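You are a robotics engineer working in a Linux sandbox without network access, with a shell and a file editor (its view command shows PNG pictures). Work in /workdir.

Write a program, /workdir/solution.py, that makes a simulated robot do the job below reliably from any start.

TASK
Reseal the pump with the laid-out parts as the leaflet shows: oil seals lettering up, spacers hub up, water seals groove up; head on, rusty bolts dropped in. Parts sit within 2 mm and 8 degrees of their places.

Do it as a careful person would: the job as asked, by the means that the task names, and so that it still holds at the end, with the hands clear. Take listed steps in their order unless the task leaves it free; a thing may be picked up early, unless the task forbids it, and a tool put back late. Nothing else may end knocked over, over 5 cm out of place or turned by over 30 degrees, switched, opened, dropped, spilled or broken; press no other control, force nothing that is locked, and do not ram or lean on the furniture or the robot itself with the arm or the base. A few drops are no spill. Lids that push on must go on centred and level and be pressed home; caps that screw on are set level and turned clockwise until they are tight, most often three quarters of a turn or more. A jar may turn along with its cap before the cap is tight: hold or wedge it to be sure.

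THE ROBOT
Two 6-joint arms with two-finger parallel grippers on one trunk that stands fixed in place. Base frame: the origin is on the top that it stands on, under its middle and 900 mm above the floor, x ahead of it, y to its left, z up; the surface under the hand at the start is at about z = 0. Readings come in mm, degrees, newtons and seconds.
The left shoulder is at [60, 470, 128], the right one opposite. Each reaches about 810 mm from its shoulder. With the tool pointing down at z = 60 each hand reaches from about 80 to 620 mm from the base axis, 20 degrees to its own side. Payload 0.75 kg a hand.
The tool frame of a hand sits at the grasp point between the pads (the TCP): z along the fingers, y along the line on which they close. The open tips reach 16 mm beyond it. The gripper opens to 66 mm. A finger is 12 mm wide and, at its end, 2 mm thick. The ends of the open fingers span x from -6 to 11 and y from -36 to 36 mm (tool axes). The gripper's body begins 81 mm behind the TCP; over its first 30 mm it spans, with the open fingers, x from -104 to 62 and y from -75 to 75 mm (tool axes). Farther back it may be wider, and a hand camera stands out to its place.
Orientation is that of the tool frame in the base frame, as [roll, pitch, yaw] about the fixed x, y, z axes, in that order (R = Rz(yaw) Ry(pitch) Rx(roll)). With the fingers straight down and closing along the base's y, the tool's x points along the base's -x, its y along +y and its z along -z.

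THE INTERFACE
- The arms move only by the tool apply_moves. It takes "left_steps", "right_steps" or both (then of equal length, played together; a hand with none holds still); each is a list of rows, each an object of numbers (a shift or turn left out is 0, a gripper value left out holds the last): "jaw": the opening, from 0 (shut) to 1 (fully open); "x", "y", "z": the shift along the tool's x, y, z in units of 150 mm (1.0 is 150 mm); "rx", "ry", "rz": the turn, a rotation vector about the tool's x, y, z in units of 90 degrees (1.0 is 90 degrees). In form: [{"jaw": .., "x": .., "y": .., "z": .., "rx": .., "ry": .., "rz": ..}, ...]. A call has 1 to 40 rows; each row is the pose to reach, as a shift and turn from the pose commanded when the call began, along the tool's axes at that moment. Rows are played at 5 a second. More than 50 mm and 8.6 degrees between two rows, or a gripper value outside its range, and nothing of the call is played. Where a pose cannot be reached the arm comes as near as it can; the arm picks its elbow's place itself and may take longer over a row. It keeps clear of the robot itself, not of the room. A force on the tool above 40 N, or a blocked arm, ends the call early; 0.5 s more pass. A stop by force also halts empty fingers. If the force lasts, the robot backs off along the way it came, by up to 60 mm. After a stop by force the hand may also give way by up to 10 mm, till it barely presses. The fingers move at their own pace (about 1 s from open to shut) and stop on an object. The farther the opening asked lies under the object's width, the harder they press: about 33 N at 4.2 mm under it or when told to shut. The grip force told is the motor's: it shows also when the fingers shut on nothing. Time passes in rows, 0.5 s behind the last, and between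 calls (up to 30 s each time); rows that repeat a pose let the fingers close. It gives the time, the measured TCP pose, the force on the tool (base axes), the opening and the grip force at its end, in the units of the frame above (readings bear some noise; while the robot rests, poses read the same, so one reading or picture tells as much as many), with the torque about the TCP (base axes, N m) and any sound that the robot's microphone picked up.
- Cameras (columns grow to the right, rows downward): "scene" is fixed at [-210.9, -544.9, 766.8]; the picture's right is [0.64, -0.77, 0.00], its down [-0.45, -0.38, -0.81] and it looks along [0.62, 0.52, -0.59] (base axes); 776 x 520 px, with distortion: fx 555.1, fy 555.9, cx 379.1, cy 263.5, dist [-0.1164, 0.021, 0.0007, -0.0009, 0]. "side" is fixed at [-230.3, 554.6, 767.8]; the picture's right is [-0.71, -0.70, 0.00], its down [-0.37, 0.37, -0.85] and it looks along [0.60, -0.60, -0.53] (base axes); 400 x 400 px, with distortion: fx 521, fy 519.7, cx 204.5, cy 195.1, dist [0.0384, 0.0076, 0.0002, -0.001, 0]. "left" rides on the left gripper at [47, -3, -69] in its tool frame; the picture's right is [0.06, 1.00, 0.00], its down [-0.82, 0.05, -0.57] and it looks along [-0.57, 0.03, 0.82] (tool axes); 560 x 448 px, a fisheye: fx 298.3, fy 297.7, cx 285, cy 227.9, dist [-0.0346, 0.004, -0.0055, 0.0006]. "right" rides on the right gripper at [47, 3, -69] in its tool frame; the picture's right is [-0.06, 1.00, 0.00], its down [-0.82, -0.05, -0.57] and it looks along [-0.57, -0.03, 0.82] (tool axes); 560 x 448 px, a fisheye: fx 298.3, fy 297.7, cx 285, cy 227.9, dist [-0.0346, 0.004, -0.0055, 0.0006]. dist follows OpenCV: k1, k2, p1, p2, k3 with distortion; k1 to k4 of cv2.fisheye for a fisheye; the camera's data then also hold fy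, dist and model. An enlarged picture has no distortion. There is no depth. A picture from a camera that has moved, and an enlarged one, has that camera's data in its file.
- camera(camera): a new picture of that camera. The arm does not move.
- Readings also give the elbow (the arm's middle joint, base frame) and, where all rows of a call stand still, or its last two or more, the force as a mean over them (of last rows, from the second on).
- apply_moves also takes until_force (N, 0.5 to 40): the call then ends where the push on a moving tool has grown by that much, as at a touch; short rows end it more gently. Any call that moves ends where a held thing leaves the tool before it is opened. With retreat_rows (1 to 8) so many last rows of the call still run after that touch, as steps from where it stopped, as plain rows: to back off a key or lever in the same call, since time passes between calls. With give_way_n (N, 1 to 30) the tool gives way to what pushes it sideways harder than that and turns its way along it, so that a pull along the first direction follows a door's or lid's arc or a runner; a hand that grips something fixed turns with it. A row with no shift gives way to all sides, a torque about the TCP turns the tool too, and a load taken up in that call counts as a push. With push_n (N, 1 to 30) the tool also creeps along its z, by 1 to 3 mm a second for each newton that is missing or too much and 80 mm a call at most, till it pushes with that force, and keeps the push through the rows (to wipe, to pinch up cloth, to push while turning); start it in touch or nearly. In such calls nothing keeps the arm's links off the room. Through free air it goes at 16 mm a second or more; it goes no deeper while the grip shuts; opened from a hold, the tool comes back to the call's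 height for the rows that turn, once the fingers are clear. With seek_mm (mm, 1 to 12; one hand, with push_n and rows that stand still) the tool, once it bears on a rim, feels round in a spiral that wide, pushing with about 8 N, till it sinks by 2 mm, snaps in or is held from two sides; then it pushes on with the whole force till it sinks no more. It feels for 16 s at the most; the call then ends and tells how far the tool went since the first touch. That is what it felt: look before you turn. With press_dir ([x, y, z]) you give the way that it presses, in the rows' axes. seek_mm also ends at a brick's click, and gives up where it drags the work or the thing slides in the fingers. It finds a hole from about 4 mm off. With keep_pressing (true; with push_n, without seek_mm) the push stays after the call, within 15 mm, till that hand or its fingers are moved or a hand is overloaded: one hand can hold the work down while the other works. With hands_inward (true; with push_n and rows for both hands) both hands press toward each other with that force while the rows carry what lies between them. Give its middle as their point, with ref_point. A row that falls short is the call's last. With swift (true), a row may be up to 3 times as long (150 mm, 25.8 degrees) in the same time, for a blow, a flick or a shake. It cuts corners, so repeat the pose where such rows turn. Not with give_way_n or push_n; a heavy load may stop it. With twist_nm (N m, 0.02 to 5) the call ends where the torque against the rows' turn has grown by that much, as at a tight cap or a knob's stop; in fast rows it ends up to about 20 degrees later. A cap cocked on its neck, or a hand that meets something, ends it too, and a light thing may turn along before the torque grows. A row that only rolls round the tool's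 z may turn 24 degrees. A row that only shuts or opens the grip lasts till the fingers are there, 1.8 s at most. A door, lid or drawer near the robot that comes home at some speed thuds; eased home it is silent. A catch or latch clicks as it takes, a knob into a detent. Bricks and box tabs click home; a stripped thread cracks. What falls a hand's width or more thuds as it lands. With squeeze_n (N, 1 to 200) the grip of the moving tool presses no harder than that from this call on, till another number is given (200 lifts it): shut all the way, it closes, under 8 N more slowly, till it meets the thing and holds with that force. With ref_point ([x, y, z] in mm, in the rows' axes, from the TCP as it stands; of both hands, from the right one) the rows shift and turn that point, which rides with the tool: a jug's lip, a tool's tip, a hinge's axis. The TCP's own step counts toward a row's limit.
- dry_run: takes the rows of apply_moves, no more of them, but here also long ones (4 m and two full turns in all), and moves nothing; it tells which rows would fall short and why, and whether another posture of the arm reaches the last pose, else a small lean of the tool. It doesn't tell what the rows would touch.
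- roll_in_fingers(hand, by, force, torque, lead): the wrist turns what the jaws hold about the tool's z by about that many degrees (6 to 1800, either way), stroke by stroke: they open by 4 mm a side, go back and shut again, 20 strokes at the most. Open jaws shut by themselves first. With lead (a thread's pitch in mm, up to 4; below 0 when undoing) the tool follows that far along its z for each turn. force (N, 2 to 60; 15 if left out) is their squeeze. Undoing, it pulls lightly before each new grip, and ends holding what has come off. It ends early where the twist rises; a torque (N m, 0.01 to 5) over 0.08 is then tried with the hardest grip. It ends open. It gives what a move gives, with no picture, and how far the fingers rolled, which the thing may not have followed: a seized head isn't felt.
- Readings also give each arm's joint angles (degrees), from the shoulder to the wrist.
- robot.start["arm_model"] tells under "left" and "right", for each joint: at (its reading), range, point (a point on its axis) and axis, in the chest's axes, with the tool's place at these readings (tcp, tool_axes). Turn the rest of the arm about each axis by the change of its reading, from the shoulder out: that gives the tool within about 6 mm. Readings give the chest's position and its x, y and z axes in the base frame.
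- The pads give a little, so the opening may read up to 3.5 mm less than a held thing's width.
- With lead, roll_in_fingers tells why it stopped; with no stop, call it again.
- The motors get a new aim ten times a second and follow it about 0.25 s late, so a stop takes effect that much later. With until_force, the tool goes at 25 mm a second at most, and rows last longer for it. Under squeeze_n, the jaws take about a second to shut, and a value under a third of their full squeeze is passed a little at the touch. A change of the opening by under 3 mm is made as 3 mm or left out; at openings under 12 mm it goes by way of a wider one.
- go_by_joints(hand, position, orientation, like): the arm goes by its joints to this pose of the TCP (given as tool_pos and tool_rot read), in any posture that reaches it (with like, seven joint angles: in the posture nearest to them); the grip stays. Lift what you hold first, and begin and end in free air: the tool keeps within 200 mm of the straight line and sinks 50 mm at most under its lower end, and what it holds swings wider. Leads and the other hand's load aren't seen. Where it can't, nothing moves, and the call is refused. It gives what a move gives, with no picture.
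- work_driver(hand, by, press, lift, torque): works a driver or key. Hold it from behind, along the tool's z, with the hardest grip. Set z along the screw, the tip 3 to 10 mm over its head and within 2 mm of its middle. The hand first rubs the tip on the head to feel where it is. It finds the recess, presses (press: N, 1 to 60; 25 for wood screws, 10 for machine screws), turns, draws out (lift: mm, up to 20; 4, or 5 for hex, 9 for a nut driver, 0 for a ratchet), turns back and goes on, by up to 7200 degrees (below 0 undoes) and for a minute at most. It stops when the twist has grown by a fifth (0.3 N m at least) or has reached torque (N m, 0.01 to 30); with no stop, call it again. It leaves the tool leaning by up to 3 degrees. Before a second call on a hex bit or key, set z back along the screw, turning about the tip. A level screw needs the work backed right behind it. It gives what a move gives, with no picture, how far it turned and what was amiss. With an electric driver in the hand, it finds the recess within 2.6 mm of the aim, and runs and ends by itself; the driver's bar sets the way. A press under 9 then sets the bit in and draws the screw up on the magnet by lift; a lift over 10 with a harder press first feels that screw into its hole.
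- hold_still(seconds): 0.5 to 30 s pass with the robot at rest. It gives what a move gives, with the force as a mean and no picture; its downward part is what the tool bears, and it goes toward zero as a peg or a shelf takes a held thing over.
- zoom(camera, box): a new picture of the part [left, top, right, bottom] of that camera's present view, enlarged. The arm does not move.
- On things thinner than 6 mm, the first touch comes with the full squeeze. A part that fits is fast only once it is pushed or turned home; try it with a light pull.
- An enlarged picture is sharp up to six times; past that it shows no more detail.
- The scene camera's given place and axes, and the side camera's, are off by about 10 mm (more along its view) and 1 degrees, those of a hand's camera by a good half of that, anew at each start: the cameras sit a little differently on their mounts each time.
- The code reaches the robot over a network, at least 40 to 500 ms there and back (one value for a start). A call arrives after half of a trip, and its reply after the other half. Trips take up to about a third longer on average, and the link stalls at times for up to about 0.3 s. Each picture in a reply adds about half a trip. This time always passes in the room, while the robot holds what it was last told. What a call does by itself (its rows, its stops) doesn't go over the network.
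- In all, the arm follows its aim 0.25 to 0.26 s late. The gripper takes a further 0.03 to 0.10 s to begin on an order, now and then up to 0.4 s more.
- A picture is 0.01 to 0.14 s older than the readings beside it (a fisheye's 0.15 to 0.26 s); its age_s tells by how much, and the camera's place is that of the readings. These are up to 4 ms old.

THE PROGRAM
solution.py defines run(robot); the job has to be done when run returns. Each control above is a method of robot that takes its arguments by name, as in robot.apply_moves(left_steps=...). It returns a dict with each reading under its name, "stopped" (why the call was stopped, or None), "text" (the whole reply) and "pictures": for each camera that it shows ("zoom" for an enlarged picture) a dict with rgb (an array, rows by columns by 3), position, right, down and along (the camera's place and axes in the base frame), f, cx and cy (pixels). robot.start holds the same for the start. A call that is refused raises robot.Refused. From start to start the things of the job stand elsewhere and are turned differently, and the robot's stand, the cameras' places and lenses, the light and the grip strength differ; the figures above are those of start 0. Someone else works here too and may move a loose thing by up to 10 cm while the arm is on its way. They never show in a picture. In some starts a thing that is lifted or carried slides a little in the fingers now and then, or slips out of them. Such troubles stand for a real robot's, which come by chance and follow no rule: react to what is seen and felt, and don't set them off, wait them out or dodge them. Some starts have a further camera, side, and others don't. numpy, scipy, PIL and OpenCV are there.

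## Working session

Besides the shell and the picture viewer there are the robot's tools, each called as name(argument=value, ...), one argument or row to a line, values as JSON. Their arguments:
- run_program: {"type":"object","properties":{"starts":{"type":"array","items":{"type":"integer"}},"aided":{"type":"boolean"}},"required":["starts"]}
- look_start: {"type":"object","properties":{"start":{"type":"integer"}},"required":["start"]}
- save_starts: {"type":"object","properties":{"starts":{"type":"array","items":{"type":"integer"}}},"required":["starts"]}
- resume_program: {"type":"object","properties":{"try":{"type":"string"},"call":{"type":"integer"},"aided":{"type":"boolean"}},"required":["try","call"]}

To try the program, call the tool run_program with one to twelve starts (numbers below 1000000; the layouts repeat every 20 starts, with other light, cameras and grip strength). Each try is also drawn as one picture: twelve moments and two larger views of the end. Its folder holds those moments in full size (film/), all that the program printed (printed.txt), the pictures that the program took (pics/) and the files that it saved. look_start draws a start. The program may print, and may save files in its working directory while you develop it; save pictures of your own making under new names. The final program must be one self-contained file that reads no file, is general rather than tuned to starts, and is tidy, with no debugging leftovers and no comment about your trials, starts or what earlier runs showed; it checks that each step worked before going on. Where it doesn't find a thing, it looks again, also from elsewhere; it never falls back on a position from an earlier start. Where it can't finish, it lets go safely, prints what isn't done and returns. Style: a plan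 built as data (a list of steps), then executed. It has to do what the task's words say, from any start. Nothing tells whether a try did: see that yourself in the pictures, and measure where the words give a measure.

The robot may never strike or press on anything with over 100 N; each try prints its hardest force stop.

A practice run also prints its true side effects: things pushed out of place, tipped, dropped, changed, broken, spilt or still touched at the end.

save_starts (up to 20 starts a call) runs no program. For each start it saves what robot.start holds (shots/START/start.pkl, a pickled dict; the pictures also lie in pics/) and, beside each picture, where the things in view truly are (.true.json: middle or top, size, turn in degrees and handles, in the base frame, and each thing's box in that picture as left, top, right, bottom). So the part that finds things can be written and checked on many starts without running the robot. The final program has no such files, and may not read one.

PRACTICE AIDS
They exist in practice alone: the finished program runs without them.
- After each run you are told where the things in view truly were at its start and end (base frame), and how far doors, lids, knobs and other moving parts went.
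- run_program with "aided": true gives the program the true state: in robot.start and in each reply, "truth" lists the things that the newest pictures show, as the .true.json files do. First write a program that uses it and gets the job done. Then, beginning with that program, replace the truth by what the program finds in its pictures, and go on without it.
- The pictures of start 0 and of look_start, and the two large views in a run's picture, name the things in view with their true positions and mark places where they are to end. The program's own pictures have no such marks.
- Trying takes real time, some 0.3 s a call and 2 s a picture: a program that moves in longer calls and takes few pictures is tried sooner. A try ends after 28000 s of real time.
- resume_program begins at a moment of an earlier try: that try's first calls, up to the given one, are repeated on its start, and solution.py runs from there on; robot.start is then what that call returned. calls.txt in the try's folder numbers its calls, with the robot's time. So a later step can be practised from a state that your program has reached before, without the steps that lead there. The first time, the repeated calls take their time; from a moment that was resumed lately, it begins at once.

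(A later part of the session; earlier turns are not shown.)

```bash
cd /workdir; ls; ls dev dev/src runs; wc -l dev/src/*.py dev/*.py; cat dev/src/a_core.py
```

```text
dev
mont.py
pics
runs
shots
solution.py
start0
dev:
__pycache__
ba.py
devlib.py
exp1.py
exp2.py
fr.py
gauge.py
geo.py
kfit.py
kin.py
lib0.py
pics.py
src

dev/src:
a_core.py
b_edges.py
c_parts.py

runs:
002_start0
003_start0
004_start0
004_start1
005_start0
006_start0
006_start1
006_start14
006_start8
007_start0
008_start0
009_start0
009_start1
010_start0
010_start1
010_start8
011_start0
012_start0
  615 dev/src/a_core.py
  170 dev/src/b_edges.py
   66 dev/src/c_parts.py
   64 dev/ba.py
   81 dev/devlib.py
   58 dev/exp1.py
   51 dev/exp2.py
   12 dev/fr.py
   42 dev/gauge.py
   45 dev/geo.py
   45 dev/kfit.py
   21 dev/kin.py
   37 dev/lib0.py
   15 dev/pics.py
 1322 total
import math

import cv2
import numpy as np
from scipy import ndimage
from scipy.spatial.transform import Rotation

UP = np.array([0.0, 0.0, 1.0])
EX, EY = np.eye(3)[:2]
HANDS = ("left", "right")


class Failed(Exception):
    """A step could not be done."""


# ---------------------------------------------------------------- geometry

def vec(*values):
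    return np.array(values, float)


def norm(v):
    return float(np.linalg.norm(v))


def unit(v):
    v = np.asarray(v, float)
    return v / (np.linalg.norm(v, axis=-1, keepdims=True) + 1e-12)


def turn(rotvec):
    """Rotation matrix of a rotation vector in degrees."""
    return cv2.Rodrigues(np.radians(np.asarray(rotvec, float)))[0]


def turn_of(rot):
    return np.degrees(Rotation.from_matrix(rot).as_rotvec())


def rot_y(deg):
    c, s = math.cos(math.radians(deg)), math.sin(math.radians(deg))
    return np.array([[c, 0, s], [0, 1, 0], [-s, 0, c]])


def rot_z(deg):
    c, s = math.cos(math.radians(deg)), math.sin(math.radians(deg))
    return np.array([[c, -s, 0], [s, c, 0], [0, 0, 1]])


def swing(a, b):
    """The least rotation that takes direction a to direction b."""
    axis = np.cross(unit(a), unit(b))
    return turn(unit(axis) * math.degrees(math.atan2(norm(axis), unit(a) @ unit(b))))


def angle_between(a, b):
    return math.degrees(math.acos(np.clip(unit(a) @ unit(b), -1, 1)))


def heading(v):
    return math.degrees(math.atan2(v[1], v[0]))


def wrap(deg):
    return (deg + 180) % 360 - 180


def nearest_rotation(m):
    u, _, vt = np.linalg.svd(m)
    return u @ vt


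def attitude(yaw, lean=0.0):
    """Fingers down, the camera looking toward yaw; a positive lean raises the camera."""
    return rot_z(yaw) @ rot_y(180 + lean)


class Pose:
    """A rigid transform."""

    def __init__(self, p, rot):
        self.p, self.rot = np.asarray(p, float), np.asarray(rot, float)

    def __matmul__(self, other):
        return Pose(self.p + self.rot @ other.p, self.rot @ other.rot)

    def __call__(self, points):
        return np.asarray(points, float) @ self.rot.T + self.p

    def inv(self):
        return Pose(-self.rot.T @ self.p, self.rot.T)

    def shifted(self, d):
        return Pose(self.p + d, self.rot)

    def toward(self, other, part):
        w = turn_of(self.rot.T @ other.rot)
        return Pose(self.p + part * (other.p - self.p), self.rot @ turn(part * w))


def pose_at(point, in_tool, rot):
    """The tool pose of this rotation that brings a point of the tool to a place."""
    return Pose(point - rot @ in_tool, rot)


class Kinematics:
    """An arm with a spherical wrist, its lengths taken from the robot's arm model."""

    JOINTS = [0, 1, 3, 4, 5, 6]

    def __init__(self, model, chest):
        axes = unit(np.array(model["axis"])[self.JOINTS])
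        points = np.array(model["point"])[self.JOINTS] + chest
        link = Pose(np.zeros(3), np.eye(3))
        zero_axes, zero_points = [], []
        for axis, point, at in zip(axes, points, np.array(model["at"])[self.JOINTS]):
            zero_axes.append(link.rot @ axis)
            zero_points.append(link(point))
            back = turn(-at * axis)
            link = link @ Pose(point - back @ point, back)
        self.sign = np.round(np.sum(zero_axes, axis=1))
        self.range = np.array(model["range"])[self.JOINTS]
        self.shoulder = zero_points[1]
        upper = zero_points[2] - self.shoulder
        self.upper = norm(upper)
        self.crank = math.degrees(math.atan2(upper[0], upper[2]))
        self.fore = norm(zero_points[4] - zero_points[2])
        self.hand = norm(link(np.array(model["tcp"]) + chest) - zero_points[4])

    def frames(self, q):
        """The elbow, the wrist and the tool's pose."""
        t = q * self.sign
        base = rot_z(t[0])
        elbow = self.shoulder + self.upper * (base @ rot_y(t[1] + self.crank))[:, 2]
        fore = base @ rot_y(t[1] + t[2])
        wrist = elbow + self.fore * fore[:, 2]
        rot = fore @ rot_z(t[3]) @ rot_y(t[4]) @ rot_z(t[5])
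        return elbow, wrist, Pose(wrist + self.hand * rot[:, 2], rot)

    def forward(self, q):
        return self.frames(q)[2]

    def inverse(self, pose, near=None):
        """Joint angles with the wrist bent down (or nearest to `near`); None out of reach."""
        w = pose.p - self.hand * pose.rot[:, 2] - self.shoulder
        bend = (w @ w - self.upper ** 2 - self.fore ** 2) / (2 * self.upper * self.fore)
        if abs(bend) > 1:
            if near is None:
                return None
            bend = np.sign(bend)
        bend = math.acos(bend)
        rise = math.atan2(math.hypot(w[0], w[1]), w[2]) - math.atan2(
            self.fore * math.sin(bend), self.upper + self.fore * math.cos(bend))
        t = [heading(w), math.degrees(rise) - self.crank, math.degrees(bend) + self.crank]
        m = (rot_z(t[0]) @ rot_y(t[1] + t[2])).T @ pose.rot
        t += [heading(m[:, 2]), math.degrees(math.acos(np.clip(m[2, 2], -1, 1))),
              heading((-m[2, 0], m[2, 1]))]
        q = np.array(t) * self.sign
        if near is None:
            return q
        other = q * [1, 1, 1, 1, -1, 1] + [0, 0, 0, 180, 0, 180]
        options = [near + wrap(o - near) for o in (q, other)]
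        return min(options, key=lambda o: np.abs(o - near).sum())

    def jacobian(self, q, in_tool):
        """Shift of a point of the tool (mm) and the tool's turn, per degree of each joint."""
        here = self.forward(q)
        columns = []
        for d in np.eye(6) * 0.01:
            there = self.forward(q + d)
            spin = there.rot @ here.rot.T
            columns.append(np.r_[there(in_tool) - here(in_tool),
                                 np.degrees([spin[2, 1], spin[0, 2], spin[1, 0]])] * 100)
        return np.array(columns).T


# ---------------------------------------------------------------- pictures

class Picture:
    """A hand camera's picture; its pose follows the arm's present calibration."""

    def __init__(self, data, arm):
        self.rgb = np.ascontiguousarray(data["rgb"])
        self.height, self.width = self.rgb.shape[:2]
        self.focal = vec(data["f"], data.get("fy", data["f"]))
        self.centre = vec(data["cx"], data["cy"])
        self.dist = np.array(data["dist"], float) if data.get("model") == "fisheye" else None
        axes = np.array([data["right"], data["down"], data["along"]], float).T
        self.given = Pose(data["position"], nearest_rotation(axes))
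        self.arm, self.jaw, self.tool_read = arm, arm.jaw, arm.read_pose()
        self.locate()

    def locate(self):
        self.q = self.arm.joints_of_camera(self.given, self.tool_read)
        self.tool = self.arm.true_pose(self.q)
        self.camera = self.tool @ self.arm.mount

    def stretch(self, angle):
        k, a = self.dist, angle * angle
        return 1 + a * (k[0] + a * (k[1] + a * (k[2] + a * k[3])))

    def pixels(self, local):
        """Pixels of points given in the camera's frame."""
        if self.dist is None:
            return self.centre + self.focal * local[..., :2] / np.maximum(local[..., 2:], 1e-6)
        r = np.hypot(local[..., 0], local[..., 1]) + 1e-12
        angle = np.minimum(np.arctan2(r, local[..., 2]), 1.25)
        return self.centre + self.focal * local[..., :2] * (angle * self.stretch(angle) / r)[..., None]

    def project(self, points):
        return self.pixels((np.asarray(points, float) - self.camera.p) @ self.camera.rot)

    def rays(self, uv):
        """Directions of pixels in the camera's frame."""
        xy = (np.asarray(uv, float) - self.centre) / self.focal
        if self.dist is None:
            return unit(np.concatenate([xy, np.ones_like(xy[..., :1])], -1))
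        r = np.linalg.norm(xy, axis=-1, keepdims=True) + 1e-12
        angle = r
        for _ in range(8):
            angle = r / self.stretch(np.minimum(angle, 1.25))
        return np.concatenate([xy / r * np.sin(angle), np.cos(angle)], -1)

    def on_level(self, uv, z):
        d = self.rays(uv) @ self.camera.rot.T
        return self.camera.p + d * ((z - self.camera.p[2]) / d[..., 2])[..., None]

    def shows(self, uv, margin=0):
        inside = ((uv[..., 0] >= margin) & (uv[..., 0] <= self.width - 1 - margin)
                  & (uv[..., 1] >= margin) & (uv[..., 1] <= self.height - 1 - margin))
        if self.dist is None:
            return inside
        return inside & (np.linalg.norm((uv - self.centre) / self.focal, axis=-1) < 0.93)

    def sample(self, image, uv):
        """Values of an image of this picture's size at a 2-D array of pixels."""
        uv = uv.astype(np.float32)
        return cv2.remap(image, uv[..., 0], uv[..., 1], cv2.INTER_LINEAR,
                         borderMode=cv2.BORDER_REPLICATE)

    def gray(self):
        return cv2.cvtColor(self.rgb.astype(np.float32), cv2.COLOR_RGB2GRAY)


# ---------------------------------------------------------------- the arm

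OPEN = 66.0
TIP = vec(0, 0, 16)
SHOULDER, FOREARM, WRIST = 1, 3, 4


class Arm:
    """One arm: its calibration, its commanded pose and its moves, all in true coordinates."""

    def __init__(self, robot, hand):
        start = robot.start
        self.robot, self.hand, self.side = robot, hand, 1 if hand == "left" else -1
        self.kin = Kinematics(start["arm_model"][hand], np.array(start["chest position"]))
        self.reading = start
        self.q = np.array(start[hand + "_joint angles"])[Kinematics.JOINTS]
        self.note(start)
        self.command, self.sure = self.read_pose(), False
        self.offset = np.zeros(6)
        camera = start["pictures"][hand]
        axes = nearest_rotation(np.array([camera["right"], camera["down"], camera["along"]]).T)
        self.given_mount = self.read_pose().inv() @ Pose(camera["position"], axes)
        self.given_bias = np.zeros(3)
        self.mount = self.given_mount
        self.lens = Picture(camera, self)

    def read_pose(self):
        rot = Rotation.from_euler("xyz", self.reading[self.hand + "_tool_rot"], degrees=True)
        return Pose(self.reading[self.hand + "_tool_pos"], rot.as_matrix())

    def note(self, reading):
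        self.reading = reading
        self.jaw = reading[self.hand + "_gripper_width"]
        near = np.array(reading[self.hand + "_joint angles"])[Kinematics.JOINTS]
        self.q = self.kin.inverse(self.read_pose(), near)

    def joints_of_camera(self, given, tool_read):
        pose = given.shifted(-self.given_bias) @ self.given_mount.inv()
        return self.kin.inverse(pose, self.kin.inverse(tool_read, self.q))

    def true_pose(self, q=None):
        return self.kin.forward((self.q if q is None else q) + self.offset)

    def joints(self, pose, near=None):
        """Joint readings at which the tool truly has this pose."""
        q = self.kin.inverse(pose, None if near is None else near + self.offset)
        return None if q is None else q - self.offset

    def margin(self, q):
        """Degrees that this posture keeps from the joints' limits and from singular postures."""
        if q is None:
            return -99.0
        limits = min((q - self.kin.range[:, 0]).min(), (self.kin.range[:, 1] - q).min())
        return min(limits, q[2] - self.kin.crank - 10, abs(q[4]) - 12)

    def look(self):
        data = self.robot.camera(camera=self.hand)["pictures"][self.hand]
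        return self.seen(data)

    def zoom(self, points, margin=0.0):
        """An enlarged picture round these points."""
        points = np.atleast_2d(points)
        camera = self.true_pose() @ self.mount
        uv = self.lens.pixels(camera.inv()(points))
        pad = margin * self.lens.focal[0] / norm(points.mean(0) - camera.p)
        half = min(max((uv.max(0) - uv.min(0)).max() / 2 + pad, 42), 200)
        size = vec(self.lens.width, self.lens.height)
        middle = np.clip((uv.max(0) + uv.min(0)) / 2, half, size - half)
        box = [int(round(v)) for v in np.r_[middle - half, middle + half]]
        return self.seen(self.robot.zoom(camera=self.hand, box=box)["pictures"]["zoom"])

    def seen(self, data):
        picture = Picture(data, self)
        self.q = picture.q
        return picture

    def play(self, commands, jaws=None, **options):
        """Send commanded poses as rows, in as few calls as the limits allow."""
        jaws = jaws or [None] * len(commands)
        stopped = None
        while commands and not stopped:
            rows = []
            for pose, jaw in zip(commands[:40], jaws):
                step = self.command.inv() @ pose
                spin = turn_of(step.rot)
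                if norm(spin) > 150:
                    break
                row = dict(zip(("x", "y", "z", "rx", "ry", "rz"),
                               map(float, np.r_[step.p / 150, spin / 90])))
                if jaw is not None:
                    row["jaw"] = float(np.clip(jaw / OPEN, 0, 1))
                rows.append(row)
            self.note(self.robot.apply_moves(**{self.hand + "_steps": rows}, **options))
            self.command = commands[len(rows) - 1]
            commands, jaws = commands[len(rows):], jaws[len(rows):]
            stopped = self.reading["stopped"]
            if stopped or "out of reach" in self.reading["text"]:
                self.command, self.sure = self.read_pose(), False
                stopped = stopped or "out of reach"
        return stopped

    def droop(self, q):
        """How far each joint hangs behind its command by gravity, and trails it by friction."""
        elbow, wrist, tool = self.kin.frames(q)
        t = q * self.kin.sign
        fore = rot_z(t[0]) @ rot_y(t[1] + t[2])
        out = (elbow - self.kin.shoulder) @ rot_z(t[0])[:, 0] / self.kin.upper
        lever = np.cross(UP, tool.rot[:, 2])
        roll, pitch = lever @ fore[:, 2], lever @ (fore @ rot_z(t[3]))[:, 1]
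        sag = vec(0, -0.56 - 0.84 * out, -0.48, 0.37 * roll, -0.18 * pitch, 0)
        return sag, vec(0.14, 0.5 + 0.48 * abs(out), 0.38, 0.13, 0.16, 0.1)

    def take_command(self):
        """Give an absolute command, in free air, so that the commanded pose is known exactly."""
        pose = self.kin.forward(self.q + self.droop(self.q)[0])
        angles = Rotation.from_matrix(pose.rot).as_euler("xyz", degrees=True)
        try:
            self.note(self.robot.go_by_joints(hand=self.hand, position=pose.p.tolist(), orientation=angles.tolist(),
                                              like=self.reading[self.hand + "_joint angles"]))
        except self.robot.Refused:
            return
        self.sure = not self.reading["stopped"]
        self.command = pose if self.sure else self.read_pose()

    def steps(self, start, goal, pace, straight):
        """Joint angles from start to goal, along a line in space or in the joints."""
        a, b = self.kin.forward(start), self.kin.forward(goal)
        count = max(1, math.ceil(norm(b.p - a.p) / pace))
        while True:
            path = [start]
            for k in range(1, count + 1):
                q = start + (goal - start) * k / count
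                path.append(self.kin.inverse(a.toward(b, k / count), q) if straight else q)
            poses = [self.kin.forward(q) for q in path]
            most = max(max(norm(v.p - u.p) / pace, norm(turn_of(u.rot.T @ v.rot)) / 5)
                       for u, v in zip(poses, poses[1:]))
            if most <= 1.001:
                return path[1:]
            count = math.ceil(count * most)

    def follow(self, legs, jaw=None, rest=1, **options):
        """Go through legs of (joint angles, mm a row, straight), leading each joint by its friction."""
        path, commands = [self.q], []
        for goal, pace, straight in legs:
            path += self.steps(path[-1], goal, pace, straight)
        for before, q in zip(path, path[1:]):
            sag, friction = self.droop(q)
            commands.append(self.kin.forward(q + sag + friction * np.clip((q - before) / 0.03, -1, 1)))
        commands += commands[-1:] * rest
        return self.play(commands, [jaw] * len(commands), **options)

    def move(self, *poses, pace=25.0, **options):
        """Go in straight lines through true poses."""
        legs, q = [], self.q
        for pose in poses:
            q = self.joints(pose, q)
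            legs.append((q, pace, True))
        return self.follow(legs, **options)

    def travel(self, goal, height, pace=35.0, **options):
        """Rise, swing over at this height of the fingertips, and come down to a true pose."""
        legs = []
        here = self.true_pose()
        for pose, near in ((here, self.q), (goal, None)):
            rise = max(0.0, height - pose(TIP)[2])
            while rise > 5 and self.margin(self.joints(pose.shifted(rise * UP))) < 0:
                rise -= 5
            legs.append((self.joints(pose.shifted(rise * UP), near), pace, near is not None))
        legs.append((self.joints(goal), pace * 0.6, True))
        return self.follow(legs, **options)

    def grip(self, width, **options):
        rest = self.kin.forward(self.q + self.droop(self.q)[0])
        return self.play([rest] * 3, [None, width, width], **options)

    def lacking(self, point, target):
        """Turns of shoulder, forearm and wrist that bring a point of the tool to a target, and their mm."""
        joints, turns = [SHOULDER, FOREARM, WRIST], np.zeros(6)
        slopes = self.kin.jacobian(self.q + self.offset, point)[:3]
        for _ in range(2):
            turns[joints] += np.linalg.solve(slopes[:, joints], target - self.true_pose(self.q + turns)(point))
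        return turns, turns * np.linalg.norm(slopes, axis=0), slopes

    def above(self, pose, height):
        """Joint angles from which the shoulder alone lowers the tool by this height to a pose."""
        q = self.joints(pose, self.q)
        q[SHOULDER] += height / self.kin.jacobian(q, TIP)[2, SHOULDER]
        return q

    def align(self, point, target, within, tries=14):
        """Aim the wrist so that the shoulder alone will lower a point of the tool onto a target.

        The joints stick and slip, so each try backs off by a degree and lands anew.
        """
        for _ in range(tries):
            turns, miss, slopes = self.lacking(point, target)
            if math.hypot(miss[FOREARM], miss[WRIST]) < within:
                return True
            wanted = np.isin(np.arange(6), (FOREARM, WRIST)) & (np.abs(miss) > 0.6 * within)
            goal = self.q + wanted * turns
            back = goal + wanted * np.where(slopes[2] > -0.3, 0.8, -0.8)
            self.follow([(back, 25, False), (goal, 2, False)])
        return False

    def lower(self, point, z, pace=3.0, **options):
        """Bring a point of the tool to a level by the shoulder alone."""
        goal = self.q.copy()
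        goal[SHOULDER] += (z - self.true_pose()(point)[2]) / self.kin.jacobian(self.q, point)[2, SHOULDER]
        return self.follow([(goal, pace, False)], **options)


# ---------------------------------------------------------------- self-calibration

def skew(v):
    return np.cross(np.eye(3), v[..., None, :])


def find_features(picture, mask):
    gray = (255 * (picture.gray() / 255) ** 0.6).astype(np.uint8)
    gray = cv2.resize(gray, None, fx=2, fy=2, interpolation=cv2.INTER_CUBIC)
    sift = cv2.SIFT_create(nfeatures=1500, contrastThreshold=0.012)
    keys, codes = sift.detectAndCompute(gray, cv2.resize(mask, None, fx=2, fy=2))
    uv = (np.array([k.pt for k in keys]) + 0.25) / 2 - 0.5
    return picture.rays(uv), np.sqrt(codes / codes.sum(1, keepdims=True))


def feature_tracks(pictures):
    """Lists of (picture index, ray) that show one and the same spot of the room."""
    masks = {}
    for arm in {p.arm for p in pictures}:
        bright = np.percentile([p.gray() for p in pictures if p.arm is arm], 85, axis=0)
        masks[arm] = cv2.erode(np.uint8(bright > 0.4 * np.percentile(bright, 80)), np.ones((11, 11)))
    features = [find_features(p, masks[p.arm]) for p in pictures]
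    parent = {}

    def root(key):
        while parent.setdefault(key, key) != key:
            key = parent[key]
        return key

    for i, (rays_i, codes_i) in enumerate(features):
        for j, (rays_j, codes_j) in enumerate(features[:i]):
            likeness = codes_i @ codes_j.T
            best = likeness.argmax(1)
            top = np.sqrt(np.maximum(1 - np.partition(likeness, -2, axis=1)[:, -2:], 0))
            a = np.flatnonzero(top[:, 1] < 0.78 * top[:, 0])
            b = best[a]
            one, two = pictures[i].camera, pictures[j].camera
            plane = unit(np.cross(two.p - one.p, rays_i[a] @ one.rot.T))
            fits = np.abs(np.sum(plane * (rays_j[b] @ two.rot.T), 1)) < 0.22
            a, b = a[fits], b[fits]
            if len(a) < 14:
                continue
            _, inlier = cv2.findEssentialMat(
                rays_i[a, :2] / rays_i[a, 2:], rays_j[b, :2] / rays_j[b, 2:], np.eye(3),
                cv2.RANSAC, 0.999, 0.003)
            if inlier is not None and inlier.sum() >= 14:
                for k in np.flatnonzero(inlier):
                    parent[root((i, a[k]))] = root((j, b[k]))
    groups = {}
    for key in list(parent):
        groups.setdefault(root(key), []).append(key)
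    return [[(i, features[i][0][k]) for i, k in group] for group in groups.values()
            if len(group) >= 3 and len({i for i, _ in group}) == len(group)]


def crossing(origins, directions):
    """The point nearest to some rays, and how well they fix it."""
    across = np.eye(3) - directions[:, :, None] * directions[:, None, :]
    total = across.sum(0) + 1e-9 * np.eye(3)
    return np.linalg.solve(total, np.einsum("nij,nj->i", across, origins)), np.linalg.eigvalsh(total)[0]


def fit_given_mount(arm, pictures):
    """How the camera's given place relates to the tool's reading."""
    rots = [p.tool_read.rot.T @ p.given.rot for p in pictures]
    rows = [np.c_[p.tool_read.rot, np.eye(3)] for p in pictures] + [0.2 * np.eye(6)[3:]]
    gaps = [p.given.p - p.tool_read.p for p in pictures] + [np.zeros(3)]
    x = np.linalg.lstsq(np.vstack(rows), np.concatenate(gaps), rcond=None)[0]
    arm.given_mount, arm.given_bias = Pose(x[:3], nearest_rotation(np.mean(rots, 0))), x[3:]
    arm.mount = arm.given_mount


def calibrate(arms, pictures):
    """Bundle adjustment of the joints' zero errors and the cameras' mounts; gives the spots."""
    for arm in arms:
        fit_given_mount(arm, [p for p in pictures if p.arm is arm])
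    for picture in pictures:
        picture.locate()
    tracks, spots = [], []
    for track in feature_tracks(pictures):
        spot, strength = crossing(np.array([pictures[i].camera.p for i, _ in track]),
                                  np.array([pictures[i].camera.rot @ ray for i, ray in track]))
        if strength > 0.02:
            tracks.append(track)
            spots.append(spot)
    if len(tracks) < 60:
        raise Failed("too few features to calibrate the hand cameras")
    spots = np.array(spots)
    view = np.array([i for track in tracks for i, _ in track])
    spot = np.array([k for k, track in enumerate(tracks) for _ in track])
    ray = np.array([r for track in tracks for _, r in track])
    spread = np.r_[np.tile([2, 2, 2, 6, 2, 2, 6, 6, 8, 0.5, 0.5, 0.5], len(arms)),
                   np.tile([0.2, 0.2, 0.2, 0.03, 0.03, 0.03], len(pictures))]
    x = np.zeros(len(spread))
    first = 12 * len(arms)
    for scale in (30, 20, 10, 10, 5, 5, 3, 2, 1.5, 1, 1, 0.7, 0.7, 0.5, 0.5, 0.5, 0.5, 0.5):
        places, rots = [], []
        slopes = np.zeros((len(pictures), 6, len(x)))
        for i, picture in enumerate(pictures):
            k, arm, own = 12 * arms.index(picture.arm), picture.arm, slice(first + 6 * i, first + 6 * i + 6)
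            places.append(picture.camera.p + x[own][:3])
            rots.append(turn(x[own][3:]) @ picture.camera.rot)
            slopes[i, :, k:k + 6] = arm.kin.jacobian(picture.q + arm.offset, arm.mount.p)
            slopes[i, :3, k + 6:k + 9] = slopes[i, 3:, k + 9:k + 12] = picture.tool.rot
            slopes[i, :, own] = np.eye(6)
        to_spot = spots[spot] - np.array(places)[view]
        d, seen = unit(to_spot), np.einsum("nij,nj->ni", np.array(rots)[view], ray)
        error = 300 * (d - seen)
        miss = np.linalg.norm(error, axis=1)
        weight = 3 / np.sqrt(1 + (miss / scale) ** 2)[:, None, None]
        by_spot = (300 * weight * (np.eye(3) - d[:, :, None] * d[:, None, :])
                   / np.linalg.norm(to_spot, axis=1)[:, None, None])
        by_x = np.concatenate([-by_spot, np.radians(300) * weight * skew(seen)], 2) @ slopes[view]
        error = error[:, :, None] * weight
        own = np.tile(1e-5 * np.eye(3), (len(spots), 1, 1))
        mixed, pull = np.zeros((len(spots), 3, len(x))), np.zeros((len(spots), 3, 1))
        for total, term in ((own, by_spot), (mixed, by_x), (pull, error)):
            np.add.at(total, spot, by_spot.transpose(0, 2, 1) @ term)
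        inverse = np.linalg.inv(own)
        flat, shared = by_x.reshape(-1, len(x)), mixed.reshape(-1, len(x))
        step = np.linalg.solve(
            flat.T @ flat - shared.T @ (inverse @ mixed).reshape(-1, len(x)) + np.diag(spread ** -2),
            shared.T @ (inverse @ pull).ravel() - flat.T @ error.ravel() - x / spread ** 2)
        spots -= (inverse @ (pull + mixed @ step[:, None]))[:, :, 0]
        x += step
        for k, arm in enumerate(arms):
            part = x[12 * k:12 * k + 12]
            arm.offset = part[:6].copy()
            arm.mount = Pose(arm.given_mount.p + part[6:9], turn(part[9:]) @ arm.given_mount.rot)
        for picture in pictures:
            picture.locate()
    if np.median(miss) > 0.8:
        raise Failed("the hand cameras' pictures do not agree")
    good = np.bincount(spot, miss > 1, len(spots)) == 0
    return spots[good]


SURVEY = [  # x, y toward the hand's own side, z, yaw toward that side, lean, sideways lean
    (390, 240, 210, 0, 25, 0),
    (330, 130, 130, 50, 0, 0),
    (260, 120, 200, 20, 20, -15),
    (260, 20, 160, -60, 5, 0),
    (370, 60, 150, -110, -5, -10),
    (420, 20, 140, -45, -15, 0),
    (490, 120, 150, -20, -5, -10),
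    (470, 200, 200, -80, 10, -15),
    (400, 200, 240, -130, 15, 10),
    (400, 160, 260, -30, -5, 20),
]


def survey_poses(arm):
    for x, y, z, yaw, lean, sideways in SURVEY:
        yield Pose((x, arm.side * y, z),
                   attitude(arm.side * yaw, lean) @ turn((arm.side * sideways, 0, 0)))


def park(arm):
    arm.travel(Pose((270, arm.side * 420, 240), attitude(-arm.side * 15)), 200)
```

```bash
cd /workdir; cat dev/src/b_edges.py dev/src/c_parts.py; cat dev/devlib.py
```

```text
# ---------------------------------------------------------------- fitting outlines to pictures

class Outline:
    """Points of a thing's edges, with tangents, outward directions and expected contrast.

    contrast is 1 where the inside is darker, -1 where it is lighter, 0 where either may be.
    """

    def __init__(self, points, tangents, outward, visible=True, contrast=0, group=0):
        count = len(points)
        self.points = np.asarray(points, float)
        self.tangents = np.broadcast_to(tangents, (count, 3))
        self.outward = np.broadcast_to(outward, (count, 3))
        self.visible = np.broadcast_to(visible, count)
        self.contrast = np.broadcast_to(contrast, count)
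        self.group = np.broadcast_to(group, count)

    @staticmethod
    def join(parts, pose=None):
        whole = Outline(*(np.concatenate([getattr(p, name) for p in parts]) for name in (
            "points", "tangents", "outward", "visible", "contrast", "group")))
        if pose is not None:
            whole.points = pose(whole.points)
            whole.tangents, whole.outward = whole.tangents @ pose.rot.T, whole.outward @ pose.rot.T
        return whole

    def in_picture(self, picture):
        """Pixels of the points and the outward normals there."""
        uv = picture.project(self.points)
        along = unit(picture.project(self.points + 0.1 * self.tangents) - uv)
        normal = along[:, ::-1] * [1, -1]
        out = picture.project(self.points + 0.1 * self.outward) - uv
        return uv, normal * np.where(np.sum(normal * out, 1) < 0, -1, 1)[:, None]


def spokes(count):
    angle = np.arange(count) * 2 * math.pi / count
    return np.c_[np.cos(angle), np.sin(angle), np.zeros(count)]


def circle(centre, radius, count, hole=False, **options):
    """A level circle; for a hole, its outside is toward the centre."""
    out = spokes(count)
    return Outline(centre + radius * out, out[:, [1, 0, 2]] * [-1, 1, 0], -out if hole else out, **options)


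def segment(a, b, outward, count, **options):
    a, b = np.asarray(a, float), np.asarray(b, float)
    return Outline(a + ((np.arange(count) + 0.5) / count)[:, None] * (b - a), unit(b - a), outward, **options)


def at_level(points, eye, z):
    """Where the lines of sight to these points cross a level."""
    return eye + (points - eye) * ((z - eye[2]) / (points[..., 2] - eye[2]))[..., None]


def edge_channels(picture):
    """Brightness on a scale that evens out shade, and yellowness."""
    if not hasattr(picture, "channels"):
        rgb = cv2.GaussianBlur(picture.rgb.astype(np.float32), (0, 0), 0.8)
        green, blue = rgb[..., 1], rgb[..., 2]
        picture.channels = np.dstack([rgb.mean(2), (green - blue) / (green + blue + 25)])
    return picture.channels


def edge_profiles(picture, outline, reach, yellow):
    """How well an edge fits at each whole offset along each point's normal."""
    uv, normal = outline.in_picture(picture)
    offsets = np.arange(-reach - 3, reach + 4)
    tangent = normal[:, ::-1] * [1, -1]
    grid = uv[:, None] + offsets[:, None] * normal[:, None]
    values = np.mean([picture.sample(edge_channels(picture), grid + k * tangent[:, None])
                      for k in (-3, -1.5, 0, 1.5, 3)], 0)
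    slope = values[:, 3:-1] - values[:, 1:-3] + 0.5 * (values[:, 4:] - values[:, :-4])
    level = ndimage.maximum_filter1d(values[..., 0], 15, axis=1)[:, 2:-2] + 12
    light = slope[..., 0] / level
    contrast = outline.contrast[:, None]
    strength = np.where(contrast == 0, np.abs(light), light * contrast)
    if yellow:
        strength = np.hypot(np.maximum(strength, 0), yellow * slope[..., 1])
    return uv, normal, strength, outline.visible & picture.shows(uv, 5)


def edge_points(picture, outline, reach, yellow, least):
    """The picture's edges nearest to an outline: pixels, normals and weights."""
    uv, normal, strength, usable = edge_profiles(picture, outline, reach, yellow)
    inner = strength[:, 1:-1]
    peak = (inner >= strength[:, :-2]) & (inner > strength[:, 2:]) & (inner > least)
    offsets = np.arange(-reach, reach + 1)
    merit = peak * np.sqrt(np.abs(inner)) * np.exp(-0.5 * (offsets / (0.7 * reach)) ** 2)
    rows, best = np.arange(len(uv)), merit.argmax(1)
    a, b, c = (strength[rows, best + k] for k in range(3))
    offset = offsets[best] + np.clip(0.5 * (a - c) / np.minimum(a - 2 * b + c, -1e-9), -0.5, 0.5)
    weight = usable * peak[rows, best] * np.minimum(1, np.abs(b) / (3 * least))
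    return uv + offset[:, None] * normal, normal, weight, usable


class Fit:
    """Parameters that lay an outline on the pictures' edges, and the share of it found there."""

    def __init__(self, pictures, model, start, spread, reaches=(10, 6, 4, 3), yellow=0.0, least=0.05,
                 prior=None):
        x, spread = np.array(start, float), np.array(spread, float)
        prior = x.copy() if prior is None else np.array(prior, float)
        for reach in reaches:
            outlines = [model(x, p) for p in pictures]
            found = [edge_points(p, o, reach, yellow, least) for p, o in zip(pictures, outlines)]
            target, normal, weight, usable = (np.concatenate(v) for v in zip(*found))

            def misses(values):
                uv = np.concatenate([p.project(model(values, p).points) for p in pictures])
                return np.sum((uv - target) * normal, 1)

            base, origin = misses(x), x.copy()
            slopes = np.array([np.clip((misses(x + 0.01 * d) - base) * 100, -60, 60)
                               for d in np.eye(len(x))]).T
            for scale in np.geomspace(reach / 2, max(0.6, reach / 6), 6):
                miss = base + slopes @ (x - origin)
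                w = weight / (1 + (miss / scale) ** 2) ** 2 / 4
                information = slopes.T @ (w[:, None] * slopes) + np.diag(spread ** -2)
                x = x - np.linalg.solve(information, slopes.T @ (w * miss) + (x - prior) / spread ** 2)
        self.x, self.miss = x, base + slopes @ (x - origin)
        self.hit, self.usable = weight * (np.abs(self.miss) < 1.5), usable
        self.group = np.concatenate([o.group for o in outlines])
        self.deviation = np.sqrt(np.diag(np.linalg.inv(information)))
        self.share = self.hit.sum() / max(usable.sum(), 10)

    def share_of(self, group):
        mine = self.group == group
        return self.hit[mine].sum() / max(self.usable[mine].sum(), 3)


def gradients(picture, step):
    """Shade-free brightness and yellowness gradients of the picture shrunk by a whole factor."""
    cache = picture.__dict__.setdefault("gradients", {})
    if step not in cache:
        small = cv2.GaussianBlur(edge_channels(picture), (0, 0), 0.6 * step)[::step, ::step].copy()
        small[..., 0] = np.log(small[..., 0] + 12)
        cache[step] = [cv2.Sobel(small, cv2.CV_32F, 1 - k, k) / 4 for k in (0, 1)]
    return cache[step]


def shift_scores(picture, outline, reach, step, yellow=0.0, cap=0.15):
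    """How well an outline fits when shifted over a square of pixels; also the shifts."""
    uv, normal = outline.in_picture(picture)
    count = math.ceil(reach / step)
    border = 2 * count + 1
    gx, gy = (np.pad(g, ((border, border), (border, border), (0, 0))) for g in gradients(picture, step))
    total = np.zeros((2 * count + 1, 2 * count + 1), np.float32)
    used = np.flatnonzero(outline.visible & picture.shows(uv, -reach))
    for k in used:
        u, v = np.round(uv[k] / step).astype(int) + border
        window = np.s_[v - count:v + count + 1, u - count:u + count + 1]
        (nx, ny), contrast = normal[k], outline.contrast[k]
        across = nx * gx[window] + ny * gy[window]
        along = np.abs(nx * gy[window] - ny * gx[window])
        value = (across[..., 0] * contrast if contrast else np.abs(across[..., 0])) - along[..., 0]
        if yellow:
            value = value + yellow * (np.abs(across[..., 1]) - along[..., 1])
        total += np.clip(value / cap, -0.5, 1)
    return total / max(len(used), 10), np.arange(-count, count + 1) * step


def best_shift(picture, outline, anchor, reach, step, **options):
    """The level shift (mm) that best lays an outline on the picture, and its score."""
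    scale = picture.focal[0] / norm(anchor - picture.camera.p)
    scores, shifts = shift_scores(picture, outline, reach * scale, step, **options)
    row, column = np.unravel_index(scores.argmax(), scores.shape)
    moved = picture.on_level(picture.project(anchor) + [shifts[column], shifts[row]], anchor[2])
    return moved - anchor, float(scores.max())
# ---------------------------------------------------------------- the parts' shapes

PLUNGER_RADIUS = 6.0
PLUNGERS = vec((0, -30, 14.5), (0, 0, 21.5), (0, 30, 18))
HOLES = vec((22, -54, 0), (22, 54, 0), (-22, -54, 0), (-22, 54, 0), (-22, 0, 0))
HOLE_RADIUS = 3.0
BOSS_HEIGHT = 24.0

# Rings as stacked tubes of (outer radius, inner radius, foot, top).
TUBES = {
    "oil seal": [(10.0, 6.2, 0, 4.6)],
    "water seal": [(10.5, 6.4, 0, 5.3)],
    "spacer": [(13.0, 6.35, 0, 2.9), (9.2, 7.9, 2.9, 8.3)],
}


def radial(points):
    return np.hypot(points[..., 0], points[..., 1])


def hidden_by(tubes, points, eye):
    """Which points are hidden from an eye above by upright tubes round the origin."""
    hidden = np.zeros(len(points), bool)
    for outer, inner, foot, top in tubes:
        for z in np.linspace(foot, top, 5):
            r = radial(at_level(points, eye, z))
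            hidden |= (z > points[:, 2] + 0.2) & (r < outer - 0.05) & (r > inner + 0.05)
    return hidden


def ring_outline(shape, pose, picture, count=48):
    """A ring's rims; group 0 is its contour, 1 its bore's contour, 2 the creases on it."""
    eye, tubes = pose.inv()(picture.camera.p), TUBES[shape]
    dark = 0 if shape == "spacer" else 1
    facing = spokes(count) @ eye
    parts = []
    for level, (outer, inner, foot, top) in enumerate(tubes):
        for radius, hole in ((outer, False), (inner, True)):
            for z in (foot, top):
                rim = circle(z * UP, radius, count, hole)
                wall_seen = (facing > radius) != hole
                contour = (wall_seen if z == foot else ~wall_seen) & (level == 0)
                rim.visible = (wall_seen | (z == top)) & ~hidden_by(tubes, rim.points, eye)
                rim.contrast, rim.group = contour * dark, np.where(contour, int(hole), 2)
                parts.append(rim)
    return Outline.join(parts, pose)


def tilted(x):
    """A pose from three shifts and two tilts."""
    return Pose(x[:3], turn((x[3], x[4], 0)))


def holes_outline(pose, height=0.0, radius=HOLE_RADIUS):
    return Outline.join([circle(hole + height * UP, radius, 24, contrast=1, group=k)
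                         for k, hole in enumerate(HOLES)], pose)


def plunger_outline(top, picture, length=10.0):
    """The face, the chamfer's foot and the flanks of a plunger."""
    toward = unit((picture.camera.p - top) * [1, 1, 0])
    side = np.cross(UP, toward)
    parts = [circle(top, 5.2, 36), circle(top - 0.8 * UP, PLUNGER_RADIUS, 36, group=1)]
    for s in (side, -side):
        parts.append(segment(top + PLUNGER_RADIUS * s - UP, top + PLUNGER_RADIUS * s - length * UP, s, 10, group=2))
    return Outline.join(parts)
import sys, pickle, time, os, glob, types, builtins, json
import numpy as np
np.set_printoptions(suppress=True,linewidth=200,precision=2)
def source(): return '\n\n'.join(open(f).read().rstrip()+'\n' for f in sorted(glob.glob('/workdir/dev/src/*.py')))
def load():
    m=types.ModuleType('sol'); src=source(); fn='/tmp/sol_%d.py'%(hash(src)%10**8); open(fn,'w').write(src); exec(compile(src,fn,'exec'),m.__dict__); sys.modules['sol']=m; return m
class Proxy:
    """logs every call to log.pkl (a stream)"""
    def __init__(s,robot):
        s._r=robot; s.start=robot.start; s.Refused=robot.Refused; s._f=open('log.pkl','wb'); s.n=0; s._dump(('start',{},robot.start)); s.out=open('out.txt','w')
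    def _dump(s,e):
        import cv2
        n,k,r=e; r=dict(r)
        if r.get('pictures'): r['pictures']={c:dict(p,rgb=cv2.imencode('.png',p['rgb'],[cv2.IMWRITE_PNG_COMPRESSION,1])[1]) for c,p in r['pictures'].items()}
        pickle.dump((n,k,r),s._f); s._f.flush()
    def say(s,*a): builtins.print('[%d]'%s.n,*a,file=s.out,flush=True)
    def __getattr__(s,name):
        def f(**k):
            t=time.time(); r=getattr(s._r,name)(**k); s.n+=1; s._dump((name,k,dict(r,real=time.time()-t)))
            if r.get('stopped'): s.say('STOPPED',r['stopped'])
            return r
        return f
def readlog(run):
    import cv2
    f=open(f'/workdir/runs/{run}/log.pkl','rb'); L=[]
    while True:
        try: L.append(pickle.load(f))
        except Exception: break
    return L
def dec(r):
    import cv2
    r=dict(r)
    if r.get('pictures'): r['pictures']={c:dict(p,rgb=cv2.imdecode(p['rgb'],1)) for c,p in r['pictures'].items()}
    return r
class Fake:
    def __init__(s,L): s.start=dec(L[0][2]); s.Refused=Exception
def rebuild(S,run,upto=None):
    """arms and pictures of a logged run (pictures carry .n, the call number)"""
    L=readlog(run); rb=Fake(L); arms={h:S.Arm(rb,h) for h in S.HANDS}; P=[]
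    for n,(name,k,r) in enumerate(L[:upto]):
        if n==0: continue
        if 'left_tool_pos' in r:
            for a in arms.values(): a.note(r)
        if name in('camera','zoom') and k['camera'] in arms:
            p=S.Picture(list(dec(r)['pictures'].values())[0],arms[k['camera']]); p.n=n; P.append(p)
    return L,arms,P
def truth(i):
    T={}
    for c in ['scene','left','right','side']:
        for th in json.load(open(f'/workdir/shots/{i%20}/pics/000_{c}.true.json'))['things']: T[(th['name'],tuple(th['centre']))]=th
    return list(T.values())
def calibrated(S,run,upto=None):
    """rebuild + calibration from the first 20 survey pictures, cached"""
    L,arms,P=rebuild(S,run,upto); f=f'/workdir/runs/{run}/cal.pkl'
    if not os.path.exists(f):
        sv=[]
        for h in S.HANDS: sv+=[p for p in P if p.arm is arms[h] and p.dist is not None][:len(S.SURVEY)]
        X=S.calibrate(list(arms.values()),sv); savecal(arms.values(),f,X)
    loadcal(S,arms.values(),f)
    for p in P: p.locate()
    return L,arms,P
def savecal(arms,f,X=None):
    pickle.dump(dict({a.hand:(a.offset,a.mount.p,a.mount.rot,a.given_mount.p,a.given_mount.rot,a.given_bias) for a in arms},X=X),open(f,'wb'))
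def loadcal(S,arms,f):
    C=pickle.load(open(f,'rb'))
    for a in arms:
        c=C[a.hand]; a.offset=c[0]; a.mount=S.Pose(c[1],c[2]); a.given_mount=S.Pose(c[3],c[4]); a.given_bias=c[5]
    return C.get('X')
def show(ims,out='/tmp/m.png',cols=2,scale=1.0):
    sys.path.insert(0,'/workdir'); from mont import mont
    mont([np.ascontiguousarray(np.clip(i[...,::-1] if i.ndim==3 else i,0,255).astype(np.uint8)) for i in ims],out,cols,scale)
def gam(im,g=0.55): return (255*(np.clip(im,0,255)/255.)**g).astype(np.uint8)
def draw(p,outs,g=0.55,im=None,col=(0,255,0),sc=1):
    import cv2
    if im is None:
        im=gam(p.rgb,g).copy()
        if sc!=1: im=cv2.resize(im,None,fx=sc,fy=sc,interpolation=cv2.INTER_CUBIC)
    for o in (outs if isinstance(outs,list) else [outs]):
        for u,v in zip(p.project(o.points),o.visible):
            if v and np.abs(u).max()<3000: cv2.circle(im,tuple(np.int32(((u+0.5)*sc-0.5)*8).tolist()),8,col,-1,cv2.LINE_AA,3)
    return im
```

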